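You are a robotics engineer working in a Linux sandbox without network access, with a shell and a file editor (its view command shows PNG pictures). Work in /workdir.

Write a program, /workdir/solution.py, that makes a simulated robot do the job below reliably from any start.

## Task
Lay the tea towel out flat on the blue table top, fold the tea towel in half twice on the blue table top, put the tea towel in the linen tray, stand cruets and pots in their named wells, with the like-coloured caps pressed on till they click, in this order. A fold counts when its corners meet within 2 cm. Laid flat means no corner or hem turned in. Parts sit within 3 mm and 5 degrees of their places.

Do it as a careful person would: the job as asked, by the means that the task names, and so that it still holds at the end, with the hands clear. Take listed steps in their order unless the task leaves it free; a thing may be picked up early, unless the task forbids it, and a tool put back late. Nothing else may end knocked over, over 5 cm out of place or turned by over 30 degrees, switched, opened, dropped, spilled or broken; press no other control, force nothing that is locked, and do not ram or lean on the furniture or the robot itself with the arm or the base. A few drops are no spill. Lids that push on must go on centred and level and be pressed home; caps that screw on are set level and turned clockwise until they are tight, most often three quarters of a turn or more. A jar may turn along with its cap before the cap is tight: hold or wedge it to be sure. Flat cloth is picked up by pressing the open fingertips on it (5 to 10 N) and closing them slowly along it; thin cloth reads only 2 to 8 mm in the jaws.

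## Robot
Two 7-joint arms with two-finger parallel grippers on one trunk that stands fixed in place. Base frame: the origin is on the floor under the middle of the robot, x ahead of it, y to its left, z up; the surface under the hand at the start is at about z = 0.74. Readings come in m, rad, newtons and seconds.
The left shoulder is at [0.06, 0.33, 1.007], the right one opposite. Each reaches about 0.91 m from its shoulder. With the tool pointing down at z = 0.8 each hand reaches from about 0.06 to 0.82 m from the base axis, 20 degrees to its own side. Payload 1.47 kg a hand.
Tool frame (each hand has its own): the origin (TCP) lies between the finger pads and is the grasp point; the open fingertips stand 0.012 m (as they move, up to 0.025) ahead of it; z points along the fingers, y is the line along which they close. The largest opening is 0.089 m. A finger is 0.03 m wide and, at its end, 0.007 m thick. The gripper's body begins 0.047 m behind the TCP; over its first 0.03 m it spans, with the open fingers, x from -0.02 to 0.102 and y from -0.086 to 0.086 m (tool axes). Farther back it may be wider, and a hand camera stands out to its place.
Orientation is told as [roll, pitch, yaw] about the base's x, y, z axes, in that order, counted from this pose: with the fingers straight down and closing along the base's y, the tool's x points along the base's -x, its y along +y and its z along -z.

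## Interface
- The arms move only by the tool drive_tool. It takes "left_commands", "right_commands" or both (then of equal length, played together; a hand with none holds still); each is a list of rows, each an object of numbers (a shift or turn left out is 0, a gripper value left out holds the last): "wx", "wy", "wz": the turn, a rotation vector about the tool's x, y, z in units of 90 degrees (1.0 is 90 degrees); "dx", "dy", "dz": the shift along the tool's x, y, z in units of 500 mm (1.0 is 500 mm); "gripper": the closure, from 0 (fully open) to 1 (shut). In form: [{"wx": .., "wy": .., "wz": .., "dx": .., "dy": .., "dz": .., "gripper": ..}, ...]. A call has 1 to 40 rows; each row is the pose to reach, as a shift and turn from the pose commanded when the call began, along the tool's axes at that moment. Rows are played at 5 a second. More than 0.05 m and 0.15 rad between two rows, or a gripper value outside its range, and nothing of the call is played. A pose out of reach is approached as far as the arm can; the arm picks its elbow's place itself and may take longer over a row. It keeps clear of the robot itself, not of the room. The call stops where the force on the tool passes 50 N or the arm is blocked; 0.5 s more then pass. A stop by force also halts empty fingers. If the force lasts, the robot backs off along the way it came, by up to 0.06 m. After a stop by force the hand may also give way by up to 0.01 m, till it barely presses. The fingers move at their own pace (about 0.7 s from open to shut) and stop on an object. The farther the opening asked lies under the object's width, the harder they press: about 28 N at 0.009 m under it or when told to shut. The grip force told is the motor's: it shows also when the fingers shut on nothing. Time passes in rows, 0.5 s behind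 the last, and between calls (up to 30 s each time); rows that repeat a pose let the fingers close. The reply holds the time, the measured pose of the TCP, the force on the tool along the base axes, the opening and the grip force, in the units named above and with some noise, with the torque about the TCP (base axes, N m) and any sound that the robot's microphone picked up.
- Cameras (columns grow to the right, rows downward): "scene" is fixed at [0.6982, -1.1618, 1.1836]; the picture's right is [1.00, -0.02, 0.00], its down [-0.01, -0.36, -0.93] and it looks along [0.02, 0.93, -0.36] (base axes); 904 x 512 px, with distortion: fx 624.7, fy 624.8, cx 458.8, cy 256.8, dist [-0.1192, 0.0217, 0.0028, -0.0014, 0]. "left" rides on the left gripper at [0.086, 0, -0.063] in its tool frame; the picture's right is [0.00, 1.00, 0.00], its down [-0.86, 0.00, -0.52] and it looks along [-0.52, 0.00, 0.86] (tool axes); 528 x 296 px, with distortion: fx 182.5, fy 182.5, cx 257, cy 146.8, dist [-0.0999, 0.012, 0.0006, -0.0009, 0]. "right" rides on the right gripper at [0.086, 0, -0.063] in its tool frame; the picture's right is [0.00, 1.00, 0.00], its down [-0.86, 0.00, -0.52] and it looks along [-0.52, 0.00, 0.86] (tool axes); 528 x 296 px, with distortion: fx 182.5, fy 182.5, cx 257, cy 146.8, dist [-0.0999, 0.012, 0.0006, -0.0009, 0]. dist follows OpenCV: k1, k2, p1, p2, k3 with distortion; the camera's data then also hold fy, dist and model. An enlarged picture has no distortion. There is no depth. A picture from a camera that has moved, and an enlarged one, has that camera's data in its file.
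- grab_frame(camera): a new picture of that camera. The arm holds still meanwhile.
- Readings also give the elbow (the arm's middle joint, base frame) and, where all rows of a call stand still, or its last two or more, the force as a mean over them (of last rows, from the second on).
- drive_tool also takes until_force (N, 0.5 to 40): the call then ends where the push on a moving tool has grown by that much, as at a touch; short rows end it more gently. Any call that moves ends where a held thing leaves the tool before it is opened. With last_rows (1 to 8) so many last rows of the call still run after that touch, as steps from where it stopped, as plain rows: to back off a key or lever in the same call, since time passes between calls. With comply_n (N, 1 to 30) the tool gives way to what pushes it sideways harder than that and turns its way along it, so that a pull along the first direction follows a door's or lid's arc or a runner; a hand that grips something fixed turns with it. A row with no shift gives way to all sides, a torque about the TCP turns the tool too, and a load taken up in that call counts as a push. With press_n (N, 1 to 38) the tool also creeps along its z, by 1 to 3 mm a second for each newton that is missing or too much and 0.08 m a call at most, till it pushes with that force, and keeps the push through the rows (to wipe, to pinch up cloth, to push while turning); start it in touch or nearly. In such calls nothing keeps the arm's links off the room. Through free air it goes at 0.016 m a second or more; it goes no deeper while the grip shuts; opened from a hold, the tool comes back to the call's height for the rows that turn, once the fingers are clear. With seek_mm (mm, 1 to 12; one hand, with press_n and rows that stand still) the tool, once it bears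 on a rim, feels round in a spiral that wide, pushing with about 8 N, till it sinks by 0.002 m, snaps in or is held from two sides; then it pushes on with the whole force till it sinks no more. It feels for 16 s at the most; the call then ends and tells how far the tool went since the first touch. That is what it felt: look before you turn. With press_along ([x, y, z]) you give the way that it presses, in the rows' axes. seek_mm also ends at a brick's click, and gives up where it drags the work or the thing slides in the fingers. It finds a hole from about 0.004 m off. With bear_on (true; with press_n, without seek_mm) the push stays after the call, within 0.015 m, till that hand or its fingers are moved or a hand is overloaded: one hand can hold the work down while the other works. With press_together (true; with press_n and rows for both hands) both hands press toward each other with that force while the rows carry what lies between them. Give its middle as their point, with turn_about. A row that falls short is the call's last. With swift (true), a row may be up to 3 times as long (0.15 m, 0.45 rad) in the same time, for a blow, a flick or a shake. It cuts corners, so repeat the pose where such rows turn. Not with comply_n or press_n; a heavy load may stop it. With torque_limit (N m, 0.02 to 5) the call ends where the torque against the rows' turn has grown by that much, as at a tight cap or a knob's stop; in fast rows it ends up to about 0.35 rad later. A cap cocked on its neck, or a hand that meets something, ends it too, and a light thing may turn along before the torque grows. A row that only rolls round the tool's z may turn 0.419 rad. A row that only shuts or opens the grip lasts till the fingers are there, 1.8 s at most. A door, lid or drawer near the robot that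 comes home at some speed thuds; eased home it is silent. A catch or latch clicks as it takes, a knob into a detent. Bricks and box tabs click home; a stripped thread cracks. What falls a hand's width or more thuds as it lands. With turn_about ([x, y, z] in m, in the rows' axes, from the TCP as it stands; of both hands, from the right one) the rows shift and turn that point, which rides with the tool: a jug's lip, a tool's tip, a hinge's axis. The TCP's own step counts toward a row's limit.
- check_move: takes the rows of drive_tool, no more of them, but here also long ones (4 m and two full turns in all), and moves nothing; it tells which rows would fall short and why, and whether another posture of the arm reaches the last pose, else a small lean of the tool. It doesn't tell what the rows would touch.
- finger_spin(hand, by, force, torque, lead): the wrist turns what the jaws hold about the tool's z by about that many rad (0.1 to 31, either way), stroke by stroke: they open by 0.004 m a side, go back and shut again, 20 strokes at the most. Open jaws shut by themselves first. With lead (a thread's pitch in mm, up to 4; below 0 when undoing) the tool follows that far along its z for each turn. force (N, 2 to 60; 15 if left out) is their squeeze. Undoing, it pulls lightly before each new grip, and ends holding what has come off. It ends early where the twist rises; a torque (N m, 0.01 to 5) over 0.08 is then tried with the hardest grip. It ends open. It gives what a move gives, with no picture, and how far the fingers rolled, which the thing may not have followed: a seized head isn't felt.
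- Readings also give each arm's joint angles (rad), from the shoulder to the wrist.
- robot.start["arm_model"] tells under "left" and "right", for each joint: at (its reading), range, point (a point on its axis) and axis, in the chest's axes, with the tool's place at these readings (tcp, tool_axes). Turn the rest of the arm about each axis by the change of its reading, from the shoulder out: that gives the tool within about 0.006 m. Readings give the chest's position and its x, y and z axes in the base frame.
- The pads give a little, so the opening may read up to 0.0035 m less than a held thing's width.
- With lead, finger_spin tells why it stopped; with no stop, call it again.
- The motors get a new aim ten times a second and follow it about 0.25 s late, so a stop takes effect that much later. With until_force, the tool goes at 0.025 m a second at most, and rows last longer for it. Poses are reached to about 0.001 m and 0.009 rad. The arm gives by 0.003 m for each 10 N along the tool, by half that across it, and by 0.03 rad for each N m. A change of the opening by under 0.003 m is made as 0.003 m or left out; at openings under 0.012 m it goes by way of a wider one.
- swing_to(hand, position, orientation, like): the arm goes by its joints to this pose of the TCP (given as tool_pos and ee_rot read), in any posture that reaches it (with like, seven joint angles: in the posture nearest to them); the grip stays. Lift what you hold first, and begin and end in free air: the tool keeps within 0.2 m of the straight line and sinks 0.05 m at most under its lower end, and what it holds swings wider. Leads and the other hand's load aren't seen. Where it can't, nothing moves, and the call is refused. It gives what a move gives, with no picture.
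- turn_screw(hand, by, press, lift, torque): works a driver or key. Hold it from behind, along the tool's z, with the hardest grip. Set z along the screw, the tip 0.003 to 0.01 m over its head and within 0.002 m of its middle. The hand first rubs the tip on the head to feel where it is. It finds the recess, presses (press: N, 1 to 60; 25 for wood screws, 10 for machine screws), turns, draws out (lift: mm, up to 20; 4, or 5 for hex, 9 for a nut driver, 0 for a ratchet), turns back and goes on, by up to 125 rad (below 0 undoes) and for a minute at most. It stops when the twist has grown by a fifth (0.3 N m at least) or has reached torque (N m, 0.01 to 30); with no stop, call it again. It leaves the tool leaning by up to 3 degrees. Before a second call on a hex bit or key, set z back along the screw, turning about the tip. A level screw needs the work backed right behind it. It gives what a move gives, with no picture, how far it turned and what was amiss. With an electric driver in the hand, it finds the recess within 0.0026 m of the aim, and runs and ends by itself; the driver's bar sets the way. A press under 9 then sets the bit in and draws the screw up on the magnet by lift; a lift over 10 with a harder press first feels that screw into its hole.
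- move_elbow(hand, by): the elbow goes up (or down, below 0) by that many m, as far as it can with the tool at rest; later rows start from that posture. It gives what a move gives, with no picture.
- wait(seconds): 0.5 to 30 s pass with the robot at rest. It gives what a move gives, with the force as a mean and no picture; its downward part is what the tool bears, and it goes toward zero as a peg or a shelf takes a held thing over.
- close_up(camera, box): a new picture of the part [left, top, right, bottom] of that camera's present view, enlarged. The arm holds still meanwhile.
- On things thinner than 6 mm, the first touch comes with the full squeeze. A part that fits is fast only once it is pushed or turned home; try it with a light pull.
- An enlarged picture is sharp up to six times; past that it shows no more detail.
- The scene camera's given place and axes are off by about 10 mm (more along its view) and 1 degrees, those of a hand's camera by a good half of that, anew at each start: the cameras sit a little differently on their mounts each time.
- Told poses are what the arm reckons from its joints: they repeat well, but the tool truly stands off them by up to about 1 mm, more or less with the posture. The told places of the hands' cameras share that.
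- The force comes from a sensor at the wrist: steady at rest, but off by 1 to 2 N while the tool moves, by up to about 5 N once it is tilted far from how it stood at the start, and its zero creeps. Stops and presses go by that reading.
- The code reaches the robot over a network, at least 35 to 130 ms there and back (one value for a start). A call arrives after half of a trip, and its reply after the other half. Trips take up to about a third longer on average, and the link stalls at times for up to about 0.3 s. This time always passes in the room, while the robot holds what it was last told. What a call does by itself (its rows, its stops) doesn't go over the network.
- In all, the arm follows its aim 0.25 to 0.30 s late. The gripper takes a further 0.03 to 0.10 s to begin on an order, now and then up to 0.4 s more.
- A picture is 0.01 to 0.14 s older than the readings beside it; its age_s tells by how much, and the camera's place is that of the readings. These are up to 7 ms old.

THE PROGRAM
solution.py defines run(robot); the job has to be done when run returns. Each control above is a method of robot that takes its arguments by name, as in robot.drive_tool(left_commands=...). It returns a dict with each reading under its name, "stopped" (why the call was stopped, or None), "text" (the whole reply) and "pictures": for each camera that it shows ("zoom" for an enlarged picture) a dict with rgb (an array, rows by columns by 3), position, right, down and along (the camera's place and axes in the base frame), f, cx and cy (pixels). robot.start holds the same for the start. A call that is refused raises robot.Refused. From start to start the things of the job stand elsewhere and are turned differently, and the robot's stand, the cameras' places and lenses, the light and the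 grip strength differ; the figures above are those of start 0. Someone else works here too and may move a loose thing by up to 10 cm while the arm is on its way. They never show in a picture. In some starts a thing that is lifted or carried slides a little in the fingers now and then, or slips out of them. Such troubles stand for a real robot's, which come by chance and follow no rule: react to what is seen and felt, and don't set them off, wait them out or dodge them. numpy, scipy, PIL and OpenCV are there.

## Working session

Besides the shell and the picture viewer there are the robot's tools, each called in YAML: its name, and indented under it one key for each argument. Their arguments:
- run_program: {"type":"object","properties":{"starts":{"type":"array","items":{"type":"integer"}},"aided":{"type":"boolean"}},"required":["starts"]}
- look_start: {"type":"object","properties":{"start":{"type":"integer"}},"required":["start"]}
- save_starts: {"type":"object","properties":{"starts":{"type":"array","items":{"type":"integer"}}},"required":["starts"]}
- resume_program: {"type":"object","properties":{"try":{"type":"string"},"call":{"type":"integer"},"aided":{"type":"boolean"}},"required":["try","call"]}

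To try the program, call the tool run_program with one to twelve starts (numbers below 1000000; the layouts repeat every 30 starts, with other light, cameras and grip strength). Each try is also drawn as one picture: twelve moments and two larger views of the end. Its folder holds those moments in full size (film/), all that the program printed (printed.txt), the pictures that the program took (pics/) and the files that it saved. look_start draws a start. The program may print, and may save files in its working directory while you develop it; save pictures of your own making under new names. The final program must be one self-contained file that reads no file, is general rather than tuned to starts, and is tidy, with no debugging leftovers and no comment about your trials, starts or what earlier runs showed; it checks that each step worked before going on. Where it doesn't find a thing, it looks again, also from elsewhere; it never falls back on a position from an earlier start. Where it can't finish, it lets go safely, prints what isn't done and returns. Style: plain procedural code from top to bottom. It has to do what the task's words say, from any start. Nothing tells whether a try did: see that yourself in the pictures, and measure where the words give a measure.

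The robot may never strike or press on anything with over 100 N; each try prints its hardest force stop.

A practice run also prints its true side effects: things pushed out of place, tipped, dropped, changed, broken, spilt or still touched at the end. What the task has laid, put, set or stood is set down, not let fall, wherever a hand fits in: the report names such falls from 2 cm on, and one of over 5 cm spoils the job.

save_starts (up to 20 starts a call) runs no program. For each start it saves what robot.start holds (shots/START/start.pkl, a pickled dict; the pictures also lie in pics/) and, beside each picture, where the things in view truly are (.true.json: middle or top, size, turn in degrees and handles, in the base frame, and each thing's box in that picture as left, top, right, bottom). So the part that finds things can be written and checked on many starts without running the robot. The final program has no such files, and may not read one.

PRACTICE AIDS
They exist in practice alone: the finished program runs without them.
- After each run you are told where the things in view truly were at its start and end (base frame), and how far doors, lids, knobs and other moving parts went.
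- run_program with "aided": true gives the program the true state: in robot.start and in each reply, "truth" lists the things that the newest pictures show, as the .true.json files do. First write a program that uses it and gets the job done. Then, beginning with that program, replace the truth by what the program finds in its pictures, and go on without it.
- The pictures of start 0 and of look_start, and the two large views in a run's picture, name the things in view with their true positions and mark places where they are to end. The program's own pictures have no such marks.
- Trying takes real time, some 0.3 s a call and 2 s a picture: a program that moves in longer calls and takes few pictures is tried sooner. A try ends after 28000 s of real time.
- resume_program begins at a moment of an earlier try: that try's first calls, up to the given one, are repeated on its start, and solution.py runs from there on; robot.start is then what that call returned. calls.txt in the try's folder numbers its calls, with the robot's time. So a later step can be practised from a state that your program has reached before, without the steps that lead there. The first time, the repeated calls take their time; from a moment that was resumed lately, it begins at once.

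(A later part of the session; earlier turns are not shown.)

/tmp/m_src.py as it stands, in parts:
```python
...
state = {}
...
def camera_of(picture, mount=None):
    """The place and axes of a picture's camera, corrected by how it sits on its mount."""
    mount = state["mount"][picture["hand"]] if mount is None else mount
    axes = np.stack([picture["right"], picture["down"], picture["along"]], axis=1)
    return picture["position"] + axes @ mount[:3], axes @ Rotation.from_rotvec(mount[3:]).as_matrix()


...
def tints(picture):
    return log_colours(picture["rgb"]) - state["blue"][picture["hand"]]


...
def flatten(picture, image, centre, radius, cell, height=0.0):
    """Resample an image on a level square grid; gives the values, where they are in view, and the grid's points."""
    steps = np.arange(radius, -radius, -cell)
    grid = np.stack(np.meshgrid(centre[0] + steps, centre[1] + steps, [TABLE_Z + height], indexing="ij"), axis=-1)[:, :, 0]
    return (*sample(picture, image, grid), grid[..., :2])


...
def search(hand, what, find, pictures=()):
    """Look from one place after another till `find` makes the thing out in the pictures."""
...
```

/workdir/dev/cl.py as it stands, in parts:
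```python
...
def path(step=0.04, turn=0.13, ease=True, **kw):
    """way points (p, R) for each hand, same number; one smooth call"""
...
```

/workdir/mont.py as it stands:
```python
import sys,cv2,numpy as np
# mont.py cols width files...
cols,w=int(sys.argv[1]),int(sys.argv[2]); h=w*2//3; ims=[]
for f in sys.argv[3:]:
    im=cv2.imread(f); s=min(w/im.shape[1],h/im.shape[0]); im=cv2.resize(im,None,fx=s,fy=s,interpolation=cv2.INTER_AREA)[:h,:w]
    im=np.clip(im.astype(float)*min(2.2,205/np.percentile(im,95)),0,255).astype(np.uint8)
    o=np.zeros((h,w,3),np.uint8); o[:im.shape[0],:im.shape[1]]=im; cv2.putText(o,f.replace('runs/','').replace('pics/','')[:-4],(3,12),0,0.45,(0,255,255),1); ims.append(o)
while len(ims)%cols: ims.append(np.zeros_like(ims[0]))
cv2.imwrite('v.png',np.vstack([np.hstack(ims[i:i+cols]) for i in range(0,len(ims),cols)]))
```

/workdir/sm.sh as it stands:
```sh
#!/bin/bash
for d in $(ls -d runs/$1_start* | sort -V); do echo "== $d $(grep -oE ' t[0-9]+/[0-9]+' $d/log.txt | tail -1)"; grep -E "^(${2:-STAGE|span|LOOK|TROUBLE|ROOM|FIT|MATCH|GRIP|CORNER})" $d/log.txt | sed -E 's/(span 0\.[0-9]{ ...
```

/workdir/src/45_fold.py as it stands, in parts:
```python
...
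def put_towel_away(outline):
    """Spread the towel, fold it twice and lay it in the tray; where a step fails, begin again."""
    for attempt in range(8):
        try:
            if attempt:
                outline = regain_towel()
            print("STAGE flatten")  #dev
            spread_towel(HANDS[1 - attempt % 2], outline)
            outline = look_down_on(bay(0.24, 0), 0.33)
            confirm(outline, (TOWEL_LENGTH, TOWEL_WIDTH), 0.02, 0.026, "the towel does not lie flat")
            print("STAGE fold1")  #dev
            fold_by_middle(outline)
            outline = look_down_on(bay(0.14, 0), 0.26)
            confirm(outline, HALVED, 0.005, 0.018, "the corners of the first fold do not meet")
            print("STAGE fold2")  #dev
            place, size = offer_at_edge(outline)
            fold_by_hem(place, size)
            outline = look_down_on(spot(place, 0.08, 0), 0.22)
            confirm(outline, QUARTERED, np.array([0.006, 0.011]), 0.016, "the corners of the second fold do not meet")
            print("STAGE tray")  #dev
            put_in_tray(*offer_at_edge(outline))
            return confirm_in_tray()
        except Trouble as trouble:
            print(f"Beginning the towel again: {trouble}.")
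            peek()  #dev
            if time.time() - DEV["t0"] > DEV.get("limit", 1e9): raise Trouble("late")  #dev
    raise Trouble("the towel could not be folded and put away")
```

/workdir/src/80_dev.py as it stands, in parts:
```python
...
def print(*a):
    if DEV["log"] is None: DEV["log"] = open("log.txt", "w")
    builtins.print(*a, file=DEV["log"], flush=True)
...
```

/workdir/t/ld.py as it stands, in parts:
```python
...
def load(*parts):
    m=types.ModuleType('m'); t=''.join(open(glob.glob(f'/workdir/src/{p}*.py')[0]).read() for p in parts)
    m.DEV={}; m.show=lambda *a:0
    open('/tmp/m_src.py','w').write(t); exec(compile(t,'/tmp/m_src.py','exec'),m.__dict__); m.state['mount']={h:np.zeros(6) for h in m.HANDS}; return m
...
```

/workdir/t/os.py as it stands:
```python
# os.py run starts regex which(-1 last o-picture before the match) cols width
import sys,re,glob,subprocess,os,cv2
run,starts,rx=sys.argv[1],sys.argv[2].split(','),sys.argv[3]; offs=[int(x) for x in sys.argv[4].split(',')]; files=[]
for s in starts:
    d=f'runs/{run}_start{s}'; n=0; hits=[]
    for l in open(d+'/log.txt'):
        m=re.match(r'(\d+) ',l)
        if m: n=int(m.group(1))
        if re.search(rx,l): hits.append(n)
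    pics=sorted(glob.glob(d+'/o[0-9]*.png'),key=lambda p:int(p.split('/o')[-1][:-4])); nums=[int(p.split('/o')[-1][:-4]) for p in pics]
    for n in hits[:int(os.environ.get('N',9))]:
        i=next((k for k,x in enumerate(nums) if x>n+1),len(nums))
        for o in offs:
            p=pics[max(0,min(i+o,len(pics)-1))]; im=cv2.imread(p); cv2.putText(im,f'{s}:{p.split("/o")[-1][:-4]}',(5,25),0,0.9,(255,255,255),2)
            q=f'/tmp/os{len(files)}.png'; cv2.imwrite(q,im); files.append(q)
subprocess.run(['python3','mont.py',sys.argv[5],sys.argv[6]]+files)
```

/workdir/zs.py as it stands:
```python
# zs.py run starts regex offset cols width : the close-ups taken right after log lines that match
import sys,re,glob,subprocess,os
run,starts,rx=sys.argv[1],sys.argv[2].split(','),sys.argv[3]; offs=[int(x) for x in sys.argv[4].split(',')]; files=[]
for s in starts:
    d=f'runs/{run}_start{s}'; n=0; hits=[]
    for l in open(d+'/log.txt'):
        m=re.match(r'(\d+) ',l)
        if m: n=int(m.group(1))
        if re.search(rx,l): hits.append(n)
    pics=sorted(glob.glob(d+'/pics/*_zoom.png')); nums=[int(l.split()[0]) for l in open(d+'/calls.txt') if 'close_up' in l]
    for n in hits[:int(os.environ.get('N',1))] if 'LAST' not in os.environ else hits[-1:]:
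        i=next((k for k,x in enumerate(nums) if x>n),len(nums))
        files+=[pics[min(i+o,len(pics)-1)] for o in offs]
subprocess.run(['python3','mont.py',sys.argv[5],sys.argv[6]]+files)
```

View /workdir/v.png

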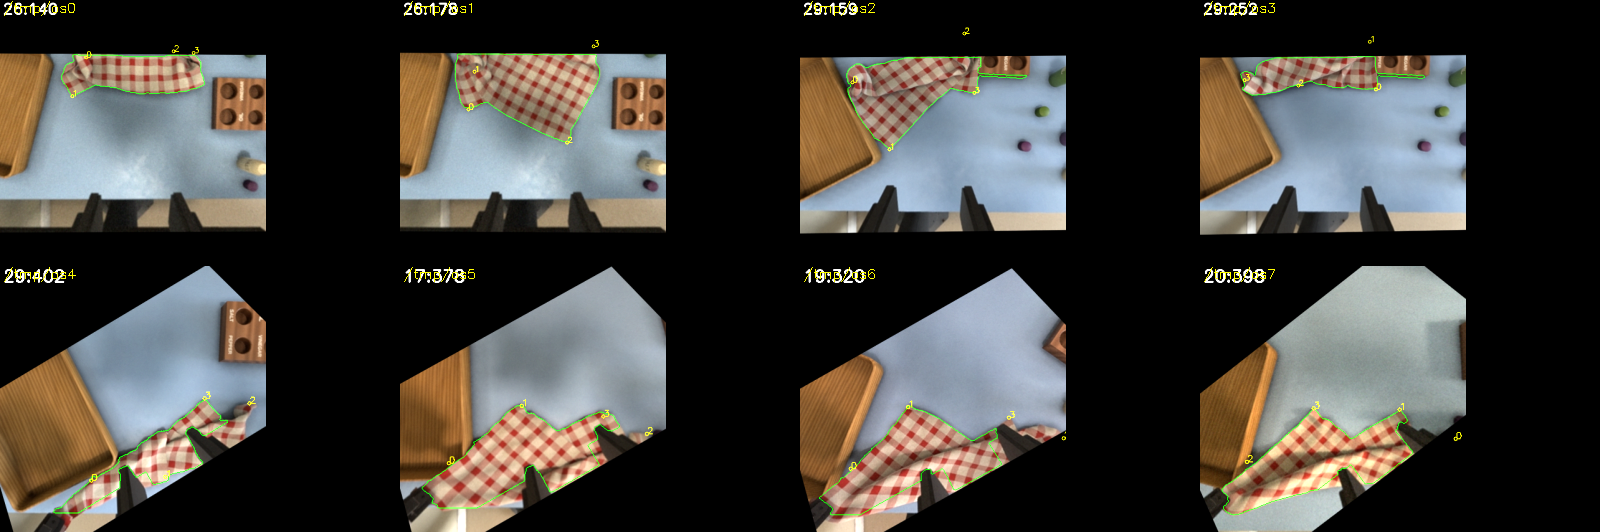

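```bash
cd /workdir && for s in 7 12 13 14 15 16 17 19 20 26 29; do echo "== $s"; grep -E '^(STAGE|CORNER|span|Begin|FIT)' runs/056_start$s/log.txt | sed -E 's/CORNER \[[^]]*\]/C/; s/span ([0-9.]{1,5})[0-9]* \[([0-9.e-]*), ([0-9.e-]*)\]/S\1/; s/Beginning the towel again: /!/; s/STAGE flatten/\n F:/; s/FIT.*\] \[(.*)\] \[(.*)\]/FIT \1|\2/; s/True/Y/; s/False/N/' | cut -c1-44 | tr '\n' ';' | sed 's/  */ /g; s/; F:/\n F:/g' | cut -c1-330; echo; done
```

```text
== 7

 F:;C -124 78 8.4 11.2 N;S0.457;S0.517;C 94 55 26.3 13.1 N;C -144 87 3.2 4.6 Y;S0.537;C -5 92 2.5 3.3 Y;S0.227;FIT 7. 13. 9. 16.|-15. 7.;STAGE fold1;FIT 6. 8. 3. 5.|-6. 4.;STAGE fold2;C 43 86 2.1 3.1 Y;C -45 90 1.5 2.2 Y;FIT 3. 0. 6. 2.|-5. 7.;STAGE tray;!swing_to was refused (it found no way there;
 F:;C 128 151 4.9 1.2 N;!the left hand did not get where it was sent;
 F:;C -89 68 7.1 14.6 N;!the hanging towel is not in view.;
 F:;C 87 97 4.0 4.4 Y;!the left hand did not get where it was sent;
 F:;C -155 74 4.5 9.4 N;!the right hand did not get where it was sen;
 F:;C 86 97 3.2 3.4 Y;!the left hand did not get where it was sent;
 F:;C -158 77 6.1 5.2 N;!the right hand did not get where it was sen;
 F:;C 86 99 3.8 2.5 N;!the left hand did not get where it was sent;

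== 12

 F:;C -136 71 13.0 7.3 N;S0.447;S0.503;S0.590;C 163 93 3.5 2.3 Y;C -172 93 2.8 3.0 Y;S0.522;C 4 92 3.0 2.4 Y;S0.226;FIT 11. 9. 22. 22.|-29. 1.;!the towel does not lie flat.;
 F:;C 113 131 1.8 1.1 N;S0.495;S0.588;C 160 94 2.3 1.8 Y;C -165 87 4.6 4.4 N;!the towel's opposite corners were not found;
 F:;C -92 47 13.2 2.9 N;S0.517;C 171 92 3.8 2.7 Y;C -168 98 2.9 3.7 Y;S0.543;C 11 86 2.3 3.6 Y;S0.227;FIT 13. 9. 18. 13.|-17. 4.;STAGE fold1;FIT 7. 7. 2. 5.|-7. 2.;STAGE fold2;C 43 90 2.8 1.7 Y;C -48 92 2.0 4.0 Y;FIT 4. 5. 8. 3.|-5. 31.;!the corners of the second fold do not meet.;

== 13

 F:;C -125 99 25.3 4.2 N;S0.416;S0.497;S0.573;C 159 94 3.7 2.2 Y;C -166 90 3.2 1.1 Y;S0.529;C -2 95 3.0 2.2 Y;S0.225;FIT 7. 11. 13. 13.|-13. 4.;STAGE fold1;FIT 6. 8. 3. 5.|-6. 3.;STAGE fold2;C 41 88 2.9 0.7 Y;C -45 90 0.0 4.2 Y;FIT 3. 1. 4. 2.|-4. 6.;STAGE tray;FIT 3. 4. 5. 1.|-6. 6.;STAGE items;

== 14

 F:;C -121 78 20.8 1.7 N;C -126 57 8.4 1.2 N;S0.502;S0.568;C 172 93 2.6 3.4 Y;C -169 90 4.2 1.9 Y;S0.522;C -3 94 3.1 1.5 Y;S0.225;FIT 3. 11. 10. 20.|-16. 4.;STAGE fold1;FIT 3. 9. 4. 4.|-7. 2.;STAGE fold2;C 42 88 1.9 2.8 Y;C -47 94 5.8 2.9 N;FIT 3. 2. 4. 0.|-3. 6.;STAGE tray;FIT 3. 5. 4. 1.|-5. 5.;STAGE items;

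== 15

 F:;C -97 51 3.6 17.7 N;C -122 63 5.4 0.6 N;S0.491;S0.534;C 168 90 2.7 3.8 Y;C -160 89 2.8 1.9 Y;S0.523;C 2 91 3.3 2.9 Y;S0.226;FIT 9. 5. 17. 8.|-15. 3.;STAGE fold1;FIT 5. 6. 6. 4.|-7. 3.;STAGE fold2;!the right hand has lost the towel.;
 F:;C 144 72 15.0 8.9 N;!the left hand did not get where it was sent;
 F:;C -131 115 9.5 1.7 N;!the hanging towel is not in view.;
 F:;C 106 148 7.9 1.4 N;!the left hand did not get where it was sent;
 F:;C -131 98 8.6 6.5 N;!the hanging towel is not in view.;
 F:;C 133 122 5.6 4.1 N;!the left hand did not get where it was sent;
 F:;C -145 67 14.0 4.5 N;!the hanging towel is not in view.;
 F:;C 144 80 17.1 9.1 N;!the left hand did not get where it was sent;

== 16

 F:;C -132 100 17.4 11.1 N;S0.528;C 169 90 3.3 4.1 Y;C -167 90 2.3 2.7 Y;S0.528;C 6 90 3.3 3.5 Y;S0.226;FIT 12. 5. 16. 8.|-22. 5.;STAGE fold1;FIT 7. 6. 3. 2.|-5. 3.;STAGE fold2;C 42 88 2.5 2.5 Y;C -49 94 2.0 1.6 Y;FIT 0. 1. 4. 4.|-5. 5.;STAGE tray;FIT 2. 4. 1. 1.|-3. 5.;STAGE items;

== 17

 F:;C -104 59 15.1 10.4 N;S0.509;S0.578;C 163 90 4.3 4.8 Y;C -169 92 3.4 2.5 Y;S0.527;C 2 94 4.0 3.1 Y;S0.226;FIT 9. 8. 21. 12.|-20. 3.;STAGE fold1;FIT 5. 5. 8. 4.|-7. 2.;STAGE fold2;C 45 94 2.6 1.0 Y;C -45 90 3.0 1.5 Y;FIT 6. 3. 6. 10.|-8. 67.;!the corners of the second fold do not meet.;
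 F:;C 127 92 3.3 1.4 Y;S0.313;!the right hand has lost the towel.;
 F:;C -98 96 4.6 6.9 N;S0.435;S0.557;C 172 91 3.4 3.9 Y;C -167 91 2.8 0.9 Y;S0.529;C 7 102 6.4 3.2 N;S0.523;C 5 104 6.5 4.0 N;S0.541;C 5 103 6.8 4.9 N;!the towel's next corner does not lie free.;

== 19

 F:;C -81 64 6.8 9.1 N;S0.507;S0.568;C 165 100 3.2 7.2 N;C -160 94 2.8 3.5 Y;S0.540;C 1 89 2.5 2.2 Y;S0.226;FIT 2. 5. 5. 43.|-33. 12.;!the towel does not lie flat.;
 F:;C 114 139 1.7 0.9 N;S0.471;S0.615;C 171 87 3.1 4.8 Y;C -166 91 2.2 2.0 Y;S0.531;C 13 103 3.3 0.4 N;S0.558;C 16 107 2.9 1.3 N;S0.557;C 16 109 3.5 0.9 N;!the towel's next corner does not lie free.;
 F:;C -133 80 17.8 11.2 N;S0.514;C 172 87 4.6 3.9 N;C 174 88 3.7 3.1 Y;S0.528;C -5 93 2.8 4.2 Y;S0.222;FIT 10. 17. 51. 9.|-41. 9.;!the towel does not lie flat.;

== 20

 F:;C -119 60 13.0 11.6 N;S0.526;C 164 89 3.3 5.7 Y;C -177 112 11.6 0.6 N;S0.544;C 0 92 3.7 2.3 Y;S0.227;FIT 7. 8. 13. 10.|-10. 2.;STAGE fold1;FIT 5. 6. 6. 6.|-5. 3.;STAGE fold2;C 44 92 2.7 1.0 Y;C -45 90 1.5 2.4 Y;FIT 0. 0. 20. 7.|-17. 63.;!the corners of the second fold do not meet.;
 F:;C 131 92 1.9 2.5 Y;S0.275;S0.551;C 162 94 3.1 1.5 Y;C -169 91 4.2 2.6 Y;S0.528;C -1 96 2.3 3.8 Y;S0.226;FIT 8. 7. 23. 33.|-37. 13.;!the towel does not lie flat.;
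 F:;C -118 119 1.5 0.4 N;S0.502;S0.565;C 176 92 3.7 1.4 Y;C -167 89 2.3 5.4 Y;S0.531;C 8 96 7.9 0.9 N;S0.559;C 6 96 6.3 1.0 N;S0.556;C 4 98 7.0 0.5 N;!the towel's next corner does not lie free.;

== 26

 F:;C -89 26 22.1 46.2 N;S0.445;S0.537;C 158 87 7.0 6.3 N;C -123 96 5.4 3.2 N;!no corner of the towel lies free.;
 F:;C 113 71 19.9 25.2 N;S0.511;C 152 88 4.1 7.8 N;C -157 90 6.1 3.6 N;!no corner of the towel lies free.;
 F:;C -156 96 6.0 1.3 N;S0.559;C 155 90 4.3 4.8 Y;C -168 88 3.9 3.4 Y;S0.525;C 4 94 3.5 3.3 Y;S0.226;FIT 5. 7. 21. 32.|-35. 10.;!the towel does not lie flat.;
 F:;C 114 128 1.6 1.3 N;S0.482;S0.569;C 169 93 3.8 1.7 Y;C -172 89 4.5 3.4 Y;S0.522;C 8 94 2.3 1.7 Y;S0.226;FIT 9. 7. 13. 14.|-14. 0.;STAGE fold1;FIT 5. 5. 3. 3.|-6. 4.;STAGE fold2;C 41 90 2.3 0.7 Y;C -47 90 4.1 1.9 Y;FIT 0. 3. 4. 1.|-3. 5.;STAGE tray;FIT 2. 1. 0. 3.|-2. 6.;STAGE items;

== 29

 F:;C -126 86 18.1 6.4 N;S0.429;S0.504;S0.557;C -177 93 5.4 3.9 N;C -93 2 2.7 39.2 N;!no corner of the towel lies free.;
 F:;C 140 80 27.7 16.1 N;S0.481;!stopped in row 5 (left hand): the arm was b;
 F:;C -154 81 10.0 5.2 N;S0.530;C 151 104 11.5 7.3 N;C -93 2 2.6 33.1 N;!no corner of the towel lies free.;
 F:;C 178 73 27.4 2.2 N;!the left hand did not get where it was sent;
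 F:;C -158 41 19.3 28.7 N;S0.490;S0.575;C -169 93 4.0 4.6 Y;C -93 2 2.0 196.9 N;S0.490;C 103 43 12.1 5.8 N;S0.523;C 99 40 11.8 8.7 N;S0.535;C 114 40 2.7 3.3 N;!the towel's next corner does not lie free.;
```

```bash
cd /workdir && python3 t/os.py 056 7,12,13,14,15,16,17,19,20,26 '^FIT \[4' -1 6 300 && python3 - <<'E'
import cv2,glob,numpy as np
fs=sorted(glob.glob('/tmp/os*.png'),key=lambda p:int(p[7:-4]))[:15]
ims=[]
for f in fs:
    im=cv2.imread(f); h=im.shape[0]; c=im[int(h*.17):int(h*.55),int(h*.24):int(h*.76)]; c=cv2.resize(c,None,fx=1.3,fy=1.3,interpolation=cv2.INTER_CUBIC); c[:24,:100]=im[5:29,:100]; ims.append(c)
while len(ims)%4: ims.append(ims[0]*0)
cv2.imwrite('/workdir/v.png',np.vstack([np.hstack(ims[i:i+4]) for i in range(0,len(ims),4)]))
E
grep -h '^LOOK' runs/056_start*/log.txt | awk '$NF>0.85{print $NF}' | tr '\n' ' '
```

```text
0.96 0.97 0.97 0.99 0.97 0.98 0.98 0.97 0.93 0.99 0.95 0.95 0.98 0.98 
```

View /workdir/v.png

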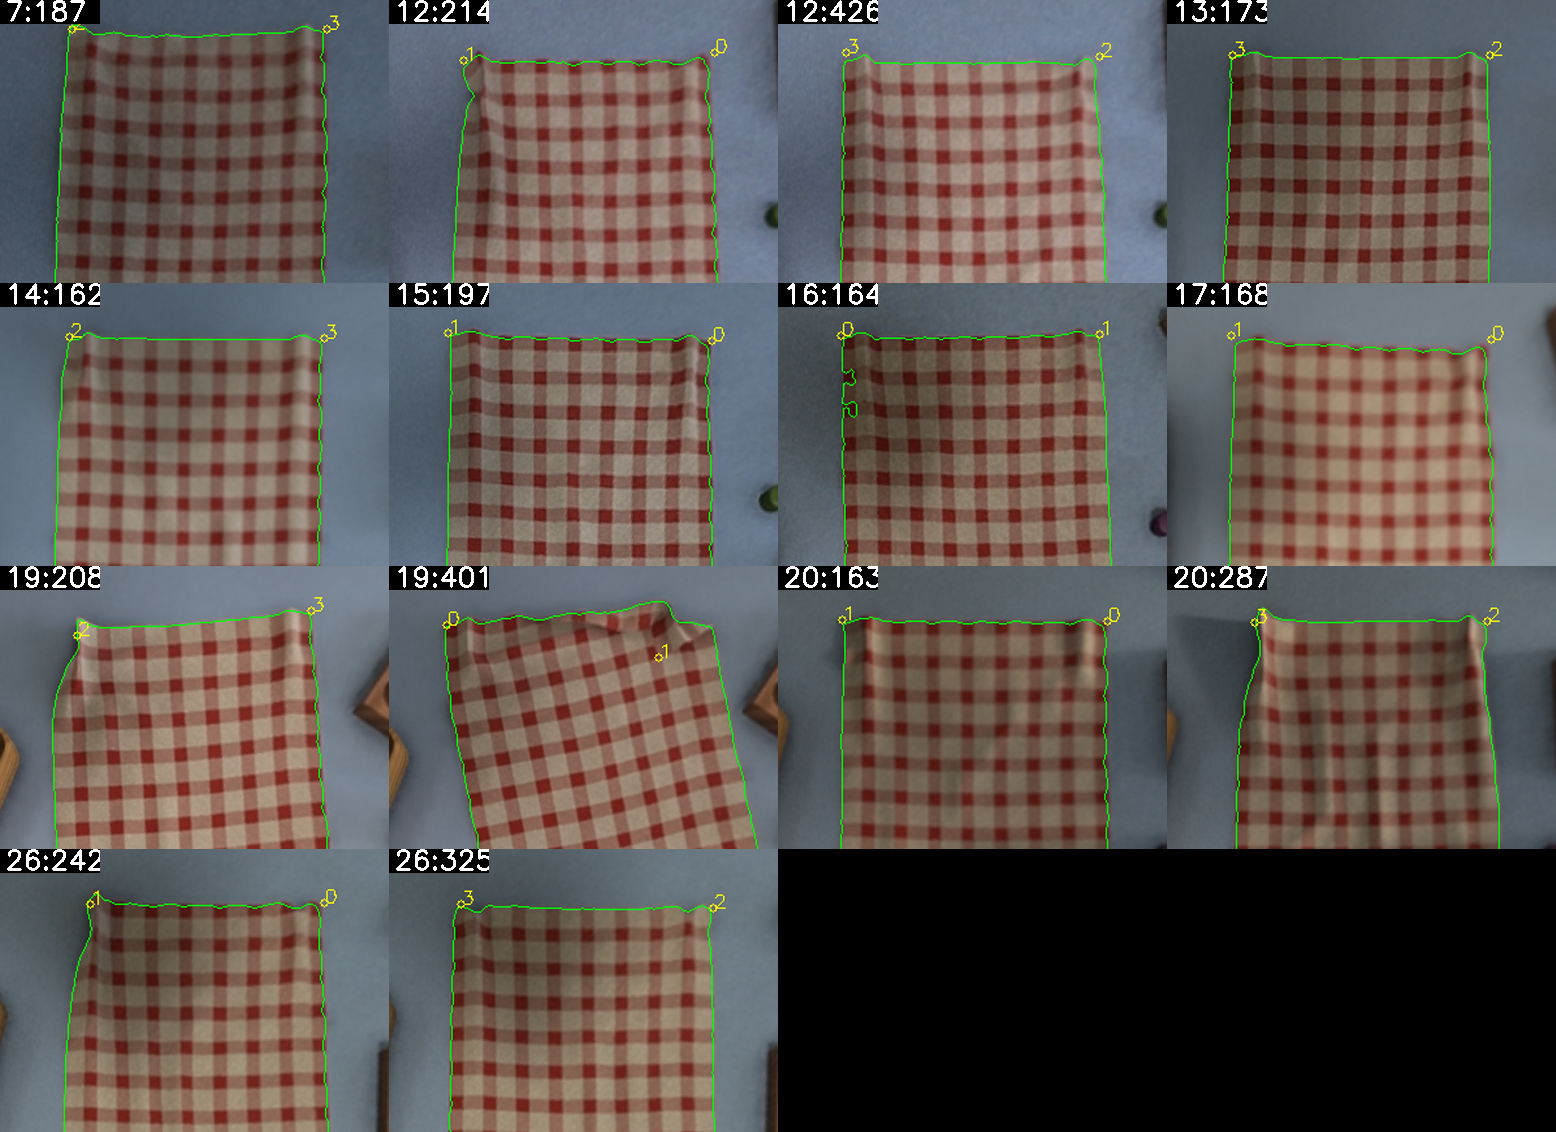

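```bash
cd /workdir && show(){ awk -v a=$2 -v b=$3 '/^[0-9]+ /{n=$1} n>=a&&n<=b' runs/056_start$1/log.txt | sed -E 's/ C\[\[.*\]\] o[0-9.]+//; s/ t[0-9]+\/[0-9]+//' | cut -c1-${4:-210}; }; echo 15; show 15 236 272; echo 29; grep -n -B3 -E 'Beginning.*(blocked|did not get)' runs/056_start29/log.txt | sed -E 's/ t[0-9]+\/[0-9]+//' | cut -c1-330
```

```text
15
236 set_gap<scoop L[324,58,783] F[0,0,0] g2.7/22 R[321,-96,782] F[0,0,0] g0.0/18
GRIP [0.0027, 0.0]
Beginning the towel again: the right hand has lost the towel.
239 set_gap<put_down R[321,-96,782] F[0,0,0] g88.7/0
240 rise<swing R[321,-96,963] F[0,0,0] g88.7/0
241 swing<rest R[370,-520,1120] F[0,0,0] g88.7/0
242 put_down<regain_towel L[746,-131,798] F[0,0,0] g2.7/22
243 set_gap<let_go L[746,-131,797] F[0,0,0] g49.6/0
244 rise<let_go L[745,-131,894] F[0,0,0] g49.6/0
245 rise<swing L[746,-130,960] F[0,0,0] g49.6/0
246 swing<rest L[420,300,1120] F[0,0,0] g49.6/0
247 fly<see_towel R[502,-163,1104] F[0,-1,0] g88.7/0
STAGE flatten
249 swing<rest R[369,-521,1120] F[0,0,0] g88.7/0
250 fly<see_towel L[631,-126,992] F[0,0,1] g49.6/0
CORNER [ 0.579 -0.118] 144 72 15.0 8.9 False
252 fly<pinch L[623,-125,959] F[0,0,1] g49.6/0 !!left hand out of reach,approached as far as the arm can: row 8 (row 8: the arm is stretched; short by 0.005 m and 0.14 rad)
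Beginning the towel again: the left hand did not get where it was sent.
254 set_gap<put_down L[622,-125,959] F[0,0,1] g88.7/0
255 swing<rest L[420,300,1120] F[0,0,1] g88.7/0
256 set_gap<put_down R[370,-521,1120] F[0,0,0] g88.7/0
257 fly<see_towel R[502,-161,1104] F[0,-1,0] g88.7/0
STAGE flatten
259 fly<see_towel R[625,-187,993] F[0,0,0] g88.7/0
CORNER [ 0.625 -0.258] -131 115 9.5 1.7 False
261 fly<pinch R[654,-238,815] F[0,0,0] g50.0/0
262 pinch<pinch_corners R[654,-238,770] F[0,0,3] g50.0/0
263 pinch<pinch_corners R[655,-238,772] F[1,0,5] g8.0/8
TORQUE [([0.06, -0.01, 0.01], array([0.9, 0. , 4. ]))]
264 squeeze<pinch R[653,-239,774] F[0,0,2] g7.1/6
265 set_gap<pinch R[653,-239,774] F[0,0,2] g7.1/7
266 take_lowest_corner<take_opposite_corners L[450,280,1175] F[0,0,1] g88.7/0 R[503,-97,1531] F[0,-1,0] g6.0/4
267 look<find_lowest_corner L[617,68,1182] F[1,0,0] g88.7/0
269 look<find_lowest_corner L[422,68,1181] F[0,1,0] g88.7/0
Beginning the towel again: the hanging towel is not in view.
272 set_gap<put_down L[423,68,1181] F[1,0,0] g88.7/0
29
172-208 look<find_lowest_corner L[618,68,1182] F[0,1,1] g88.8/0 C[[193,28,362],[84,100,284],[41,28,569],[128,3,773]] o0.10
173-210 look<find_lowest_corner L[422,67,1180] F[0,0,0] g88.8/0 E[-30,377,1287] J[25,-30,-6,131,56,57,98] C[[195,32,362],[70,98,285],[44,21,568],[128,3,773]] o0.10
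174-212 look<find_lowest_corner L[376,85,1099] F[0,0,1] g88.8/0 E[-73,396,1265] J[24,-40,-6,149,62,51,89] STOP stopped in row 5 (left hand): the arm was blocked; the commanded pose is now the measured  C[[193,31,361],[75,99,284],[44,23,568],[129,3,772]] o0.10
175:Beginning the towel again: stopped in row 5 (left hand): the arm was blocked; the commanded pose is now the measured one.
--
235-274 fly<see_towel L[679,-49,994] F[0,0,0] g88.8/0 C[[312,-80,14],[416,-94,15],[401,-17,1],[202,23,2]] o0.19
236-CORNER [ 0.587 -0.074] 178 73 27.4 2.2 False
237-276 fly<pinch L[651,-58,949] F[1,0,0] g50.1/0 !!left hand out of reach,approached as far as the arm can: row 12 (row 12: the arm is stretched; short by 0.004 m and 0.122 rad) C[[312,-80,14],[416,-94,15],[401,-17,1],[202,23,2]] o0.19
238:Beginning the towel again: the left hand did not get where it was sent.
```

```bash
cd /workdir && python3 - <<'E'
import re,glob,collections
for d in sorted(glob.glob('runs/056_start*')):
    out=collections.OrderedDict()
    for l in open(d+'/log.txt'):
        m=re.search(r'^(\d+) (\S+) .*? L\[(\S+?)\] F\S+ g\S+ E\[(\S+?)\] J\[(\S+?)\]',l)
        if m:
            e=eval('['+m.group(4)+']'); k=m.group(2)[:24]
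            if e[1]>372 and (k not in out or e[1]>out[k][1][1]): out[k]=(m.group(1),e,m.group(3))
    print(d[9:],'; '.join(f'{k} {v[0]} E{v[1]} L{v[2]}'.replace(', ',',') for k,v in out.items())[:420])
E
grep -h -E '!!(left|right)|STOP' runs/056_start*/log.txt | grep -v 'as much as was asked\|grown by\|heard' | sed -E 's/ t[0-9]+\/[0-9]+//; s/ C\[\[.*//; s/F\[[^]]*\] //g; s/out of reach,approached as far as the arm can//' | awk '{k=$2} !(k in s){s[k]=1; print}' | cut -c1-220
```

```text
start12 
start13 
start14 open_ahead<put_in_tray 254 E[344,381,1081] L770,493,787
start15 
start16 
start17 
start18 
start19 
start20 trail<lay_out 280 E[-102,382,1251] L171,80,1125
start26 swing<put_in_tray 393 E[-100,376,1254] L324,362,1054
start29 look<find_lowest_corner 212 E[-73,396,1265] L376,85,1099; set_gap<put_down 214 E[-73,396,1265] L377,86,1099
start7 
59 bring<fetch R[568,-239,863] g31.9/0 STOP stopped in row 6 (right hand): the held thing left the tool; the commanded pose is now the
252 fly<pinch L[623,-125,959] g49.6/0 !!left hand : row 8 (row 8: the arm is stretched; short by 0.005 m and 0.14 rad)
385 press_down<press_top R[874,-386,887] g0.0/16 STOP stopped in row 10 (right hand): the arm was blocked; the commanded pose is now the measure
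190 scoop<fold_by_hem L[239,80,761] g84.0/0 R[238,-74,756] g83.7/0 !!left hand : row 7 (row 7: the arm would meet the robot's body; short by 0.005 m and 0.0 rad)
212 look<find_lowest_corner L[376,85,1099] g88.8/0 E[-73,396,1265] J[24,-40,-6,149,62,51,89] STOP stopped in row 5 (left hand): the arm was blocked; the commanded pose is now the measured 
```

```bash
cd /workdir && grep -vE '^TRUTH' runs/056_start18/log.txt | sed -E 's/ t[0-9]+\/[0-9]+//' | cut -c1-170 | sed -n '12,50p' | grep -vE '^[0-9]+ (rise|swing|set_gap)'; grep -m2 TRUTH runs/056_start18/log.txt; N=2 python3 zs.py 056 18 'PLAN salt' -1,0 4 400
```

```text
40 fly<calibrate L[508,-43,933] F[0,-1,-1] g88.8/0
CAL 23 [1, 1, 0, 1, 0, 0, 1, 0, 1, 0, 40, 1, 0, 1, 0, 14, 8, 64, 0, 0, 1, 1, 1] [ 0.  2. -2.  4.  3. -7.  6. -3.  4.  8. -5.  6.]
46 fly<locate_tray L[394,219,1104] F[1,0,0] g88.8/0
49 fly<see_towel R[453,-155,1104] F[0,0,0] g88.8/0
51 fly<examine R[457,-252,924] F[0,0,0] g88.8/0
EXAM vinegar cruet (array([ 0.515, -0.241]), array([0., 0., 1.])) 1.0 (np.float32(0.1), np.float32(-0.29), np.float32(0.83), 0.07) [-0.7 -1.9]
PLAN vinegar cruet 0 10.0 15 10.0 -15
53 fly<fetch R[515,-240,895] F[0,0,0] g58.0/0
SEEN vinegar cruet [0.3 0.7]
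55 grasp<fetch R[517,-238,878] F[0,0,0] g58.0/0
56 grasp<fetch R[516,-239,813] F[0,0,0] g58.0/0
57 grasp<fetch R[517,-238,816] F[0,0,0] g46.0/0
59 bring<fetch R[517,-238,850] F[0,0,-1] g41.6/21
60 bring<fetch R[486,-472,850] F[0,0,-1] g41.2/20
61 lower_till_touch<move_on_table R[486,-470,816] F[0,0,0] g41.2/20 STOP stopped in row 19 (right hand): the force on the tool changed by as much as was asked; the
62 release<move_on_table R[487,-471,817] F[0,0,0] g51.7/0
63 release<move_on_table R[486,-470,884] F[0,0,0] g51.7/0
65 fly<examine R[374,-351,934] F[0,0,1] g88.4/0
EXAM pepper pot (array([ 0.411, -0.353]), array([0., 0., 1.])) 0.8189563115437826 (np.float32(0.54), np.float32(0.52), np.float32(0.87), 0.15) [2.8 0.6]
PLAN pepper pot 0 10.0 0 10.0 -15
67 fly<fetch R[411,-354,876] F[0,0,0] g51.7/0
SEEN pepper pot [-0.2  1.1]
69 grasp<fetch R[408,-353,836] F[0,0,0] g51.7/0
70 grasp<fetch R[409,-353,815] F[0,0,0] g51.7/0 STOP stopped in row 7 (right hand): the force on the tool changed by as much as was asked; the 
Trying again: the fingers met something on their way round the pepper pot.
75 fly<examine R[373,-350,934] F[0,0,0] g88.4/0
EXAM pepper pot (array([ 0.39 , -0.303]), array([0., 0., 1.])) 0.999880854288737 (np.float32(0.73), np.float32(0.77), np.float32(0.95), 0.05) [ 3.  -0.4]
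PLAN pepper pot 0 10.0 0 10.0 -15
77 fly<fetch R[390,-303,876] F[0,0,0] g51.7/0
SEEN pepper pot [0.3 0.9]
79 grasp<fetch R[387,-302,835] F[0,0,0] g51.7/0
TRUTH retry woo[650,-475,752]/0 oil[384,-455,791]/0 vin[486,-471,791]/0 sal[337,-562,770]/0 pep[387,-303,770]/0 gre[346,-201,750]/0 pur[432,-216,750]/0
TRUTH retry woo[650,-475,752]/0 oil[384,-455,791]/0 vin[486,-471,791]/0 sal[337,-562,770]/0 pep[446,-380,770]/0 gre[346,-201,750]/0 pur[432,-216,750]/0
```

View /workdir/v.png

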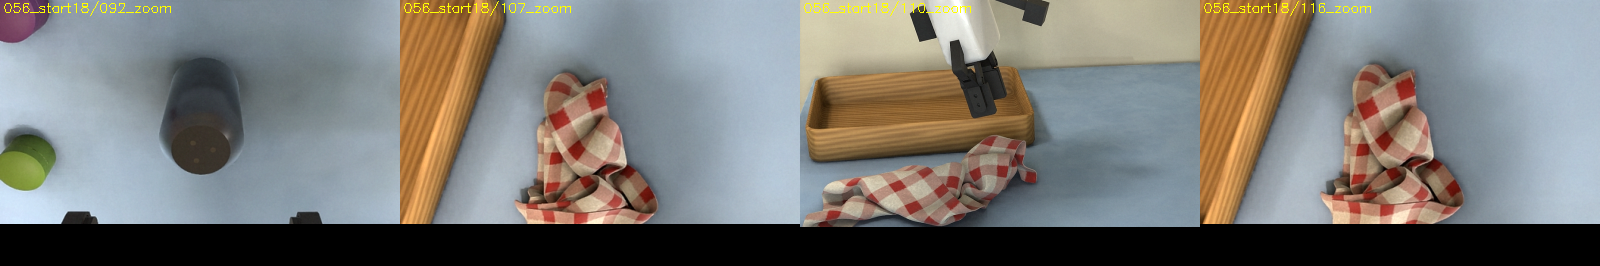

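```bash
cd /workdir && python3 - <<'E'
import re,glob,math,numpy as np
from numpy import array,float32
for s in (7,12,13,14,15,16,17,19,20,26):
    L=open(f'runs/056_start{s}/log.txt').read().split('\n')
    st=eval([l for l in L if l.startswith('STATE')][-1][6:]); (b,yaw)=st['bay']; a=math.radians(yaw); R=np.array([[math.cos(a),math.sin(a)],[-math.sin(a),math.cos(a)]])
    for i,l in enumerate(L):
        if re.match(r'\d+ open_ahead<lay_out',l):
            o=f'{s} yaw{yaw} by{b[1]:.2f}:'
            prev=L[i-2]; c=np.array(eval(re.search(r' C(\[\[.*?\]\])',prev).group(1)),float)
            for h,x,y,z,g in re.findall(r' ([LR])\[(-?\d+),(-?\d+),(-?\d+)\] F\S+ g([\d.]+)',prev):
                p=np.r_[(np.array([int(x),int(y)])-b*1000)@R.T,int(z)-740-25]; k=np.argmin(np.linalg.norm(c-p,axis=1))
                e=np.array(eval(re.search(r' C(\[\[.*?\]\])',L[i+1]).group(1)),float)[k]
                o+=f'  {h} held{np.round(c[k]-p).astype(int).tolist()} g{g} end{np.round(e).astype(int).tolist()}'
            print(o.replace(', ',','))
E
```

```text
7 yaw0 by0.00:  L held[15,15,-14] g2.4 end[491,141,9]  R held[26,-3,-16] g2.4 end[491,-152,1]
12 yaw0 by-0.17:  L held[12,15,-4] g2.4 end[454,139,1]  R held[20,-8,-12] g2.9 end[463,-151,1]
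12 yaw0 by-0.17:  L held[18,13,-8] g2.9 end[463,146,3]  R held[20,-4,-13] g3.2 end[459,-146,1]
13 yaw0 by0.02:  L held[18,7,-15] g2.4 end[461,149,5]  R held[21,-7,-13] g2.4 end[460,-148,1]
14 yaw0 by0.04:  L held[19,11,-12] g2.3 end[462,145,1]  R held[21,-2,-17] g2.3 end[460,-150,1]
15 yaw0 by-0.14:  L held[21,0,-16] g2.4 end[466,156,1]  R held[18,-7,-16] g2.4 end[458,-148,1]
16 yaw0 by-0.06:  L held[23,6,-15] g2.4 end[463,152,1]  R held[19,-6,-16] g2.4 end[465,-146,1]
17 yaw0 by-0.08:  L held[18,6,-16] g2.4 end[464,150,1]  R held[20,-12,-8] g2.4 end[459,-149,1]
19 yaw4 by-0.14:  L held[8,6,-21] g2.6 end[453,121,2]  R held[23,-4,-15] g2.6 end[463,-151,1]
19 yaw4 by-0.14:  L held[10,16,-16] g2.6 end[466,143,4]  R held[-20,7,-14] g2.6 end[412,-99,3]
20 yaw0 by-0.03:  L held[22,7,-14] g2.3 end[462,151,1]  R held[20,-12,-11] g2.9 end[461,-155,1]
20 yaw0 by-0.03:  L held[20,6,-15] g2.3 end[460,123,3]  R held[25,-11,-10] g2.3 end[461,-145,1]
26 yaw0 by-0.06:  L held[21,6,-15] g2.7 end[461,121,5]  R held[21,-6,-11] g3.0 end[462,-149,1]
26 yaw0 by-0.06:  L held[16,11,-12] g2.7 end[460,142,1]  R held[19,-9,-11] g2.7 end[456,-150,1]
```

```bash
cd /workdir && cat t/ld.py; cat > t/fr2.py <<'E'
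import sys,pickle,glob; sys.path.insert(0,'/workdir/t')
from ld import load
G=load('10','20','30','35','40','45','50'); globals().update(G)
ims=[]
for s in (7,12,13,14,15,16,17,19,20,26):
    shots=[p for p in pickle.load(open(f'/workdir/runs/056_start{s}/shots.pkl','rb')) if p.get('tag')=='top']
    o=[]
    for p in shots:
        state.update(mount=p['mount'],blue=p['blue'],bay=p['bay'],table=[np.array(x) for x in p['table']])
        true=round((p['table'][0][0]-0.03)/0.05)*0.05+0.03
        c=camera_of(p)[0]
        col,seen,grid=flatten(p,tints(p),(true,c[1]),0.25,0.0005)
        rows=np.abs(grid[:,0,0]-true)<0.012; ok=seen[rows].all(axis=0)&(np.abs(col[rows][:8,:,1]-col[rows][:8,:,0]).max(axis=0)<0.2)
        if ok.sum()<30: o.append('-'); continue
        prof=np.median(col[rows][:,ok],axis=1); x=grid[rows,0,0]
        g=np.linalg.norm(prof[2:]-prof[:-2],axis=1); o.append('%.1f(c%+.0f)'%((x[1+np.argmax(g)]-true)*1000,(c[0]-true)*1000))
        if s in (12,17) and len(ims)<4 and p is shots[-2] or s==14 and p is shots[2]:
            ims.append(flatten(p,p['rgb'],(true,c[1]),0.25,0.0004)[0][560:700,:,::-1])
    print(s,o)
cv2.imwrite('/workdir/v.png',np.vstack(ims))
E
python3 t/fr2.py
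```

```text
# load the sources as a module without touching solution.py
import glob,types,pickle,sys,numpy as np
sys.path.insert(0,'/workdir')
from lay import truth
def load(*parts):
    m=types.ModuleType('m'); t=''.join(open(glob.glob(f'/workdir/src/{p}*.py')[0]).read() for p in parts)
    m.DEV={}; m.show=lambda *a:0
    open('/tmp/m_src.py','w').write(t); exec(compile(t,'/tmp/m_src.py','exec'),m.__dict__); m.state['mount']={h:np.zeros(6) for h in m.HANDS}; return m
SETS=[('009',s) for s in (0,3,4,5,7,8,10,12,17,24,26,29)]+[('011',s) for s in range(12)]
def shots(r,s): return [dict({'gap':.089},**p) for p in pickle.load(open(f'/workdir/runs/{r}_start{s}/shots.pkl','rb'))]
def mounts():
    return pickle.load(open('/workdir/t/mounts.pkl','rb'))
np.set_printoptions(precision=1,suppress=True,linewidth=200)Traceback (most recent call last):
  File "/workdir/t/fr2.py", line 3, in <module>
    G=load('10','20','30','35','40','45','50'); globals().update(G)
                                                ~~~~~~~~~~~~~~~~^^^
TypeError: 'module' object is not iterable
```

View /workdir/v.png

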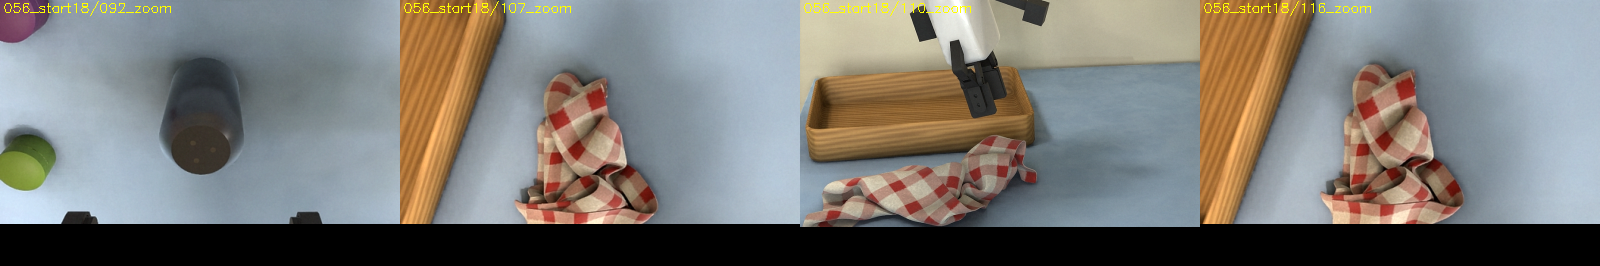

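```bash
cd /workdir && sed -i 's/globals().update(G)/globals().update(G.__dict__)/' t/fr2.py && python3 t/fr2.py && grep -h '^CAL' runs/056_start{12,17,14}/log.txt
```

```text
7 ['-0.5(c+126)', '-0.0(c+118)', '-5.0(c+114)', '0.5(c+163)', '1.0(c+101)']
12 ['-7.5(c+134)', '-7.5(c+133)', '-1.5(c+106)', '-4.5(c+124)', '-1.5(c+174)']
13 ['-1.0(c+174)', '-1.0(c+155)', '-0.0(c+140)', '0.5(c+192)', '0.5(c+121)']
14 ['-0.0(c+206)', '-0.0(c+168)', '-0.5(c+154)', '-0.0(c+152)', '0.5(c+151)', '1.0(c+153)', '0.5(c+216)', '-0.0(c+118)']
15 ['1.5(c+140)', '1.0(c+112)', '0.5(c+146)', '0.5(c+146)']
16 ['1.5(c+171)', '0.5(c+144)', '-0.5(c+155)', '1.0(c+208)', '1.0(c+115)']
17 ['-1.5(c+142)', '-0.5(c+126)', '-0.5(c+154)', '-3.0(c+153)', '0.5(c+196)']
19 ['-5.5(c+181)', '-5.5(c+181)']
20 ['-0.0(c+261)', '-0.0(c+227)', '-0.5(c+161)', '0.5(c+221)', '-0.0(c+263)']
26 ['1.0(c+189)', '1.5(c+189)', '0.5(c+160)', '-1.0(c+152)', '-2.0(c+152)', '0.5(c+212)', '-1.0(c+114)']
CAL 24 [0, 21, 14, 0, 0, 1, 19, 0, 1, 1, 0, 1, 0, 0, 0, 1, 2, 2, 1, 0, 0, 0, 1, 1] [  3.   4.  -4.  -5. -12. -13.   2.   2.  -6.  -6.  -2. -21.]
CAL 25 [0, 0, 0, 0, 1, 1, 0, 1, 1, 1, 0, 0, 1, 0, 1, 1, 1, 0, 1, 1, 2, 1, 1, 0, 1] [  8.  -7.  -0.   2. -16.  14.  -3.   3.  -1.  -0.  -4.  -1.]
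CAL 25 [0, 0, 1, 1, 79, 1, 1, 1, 0, 1, 0, 21, 0, 1, 0, 2, 0, 1, 1, 0, 1, 0, 1, 1, 1] [-1. -3. 10. -6. -1. -4. -0. -1.  7. 11. -9.  5.]
```

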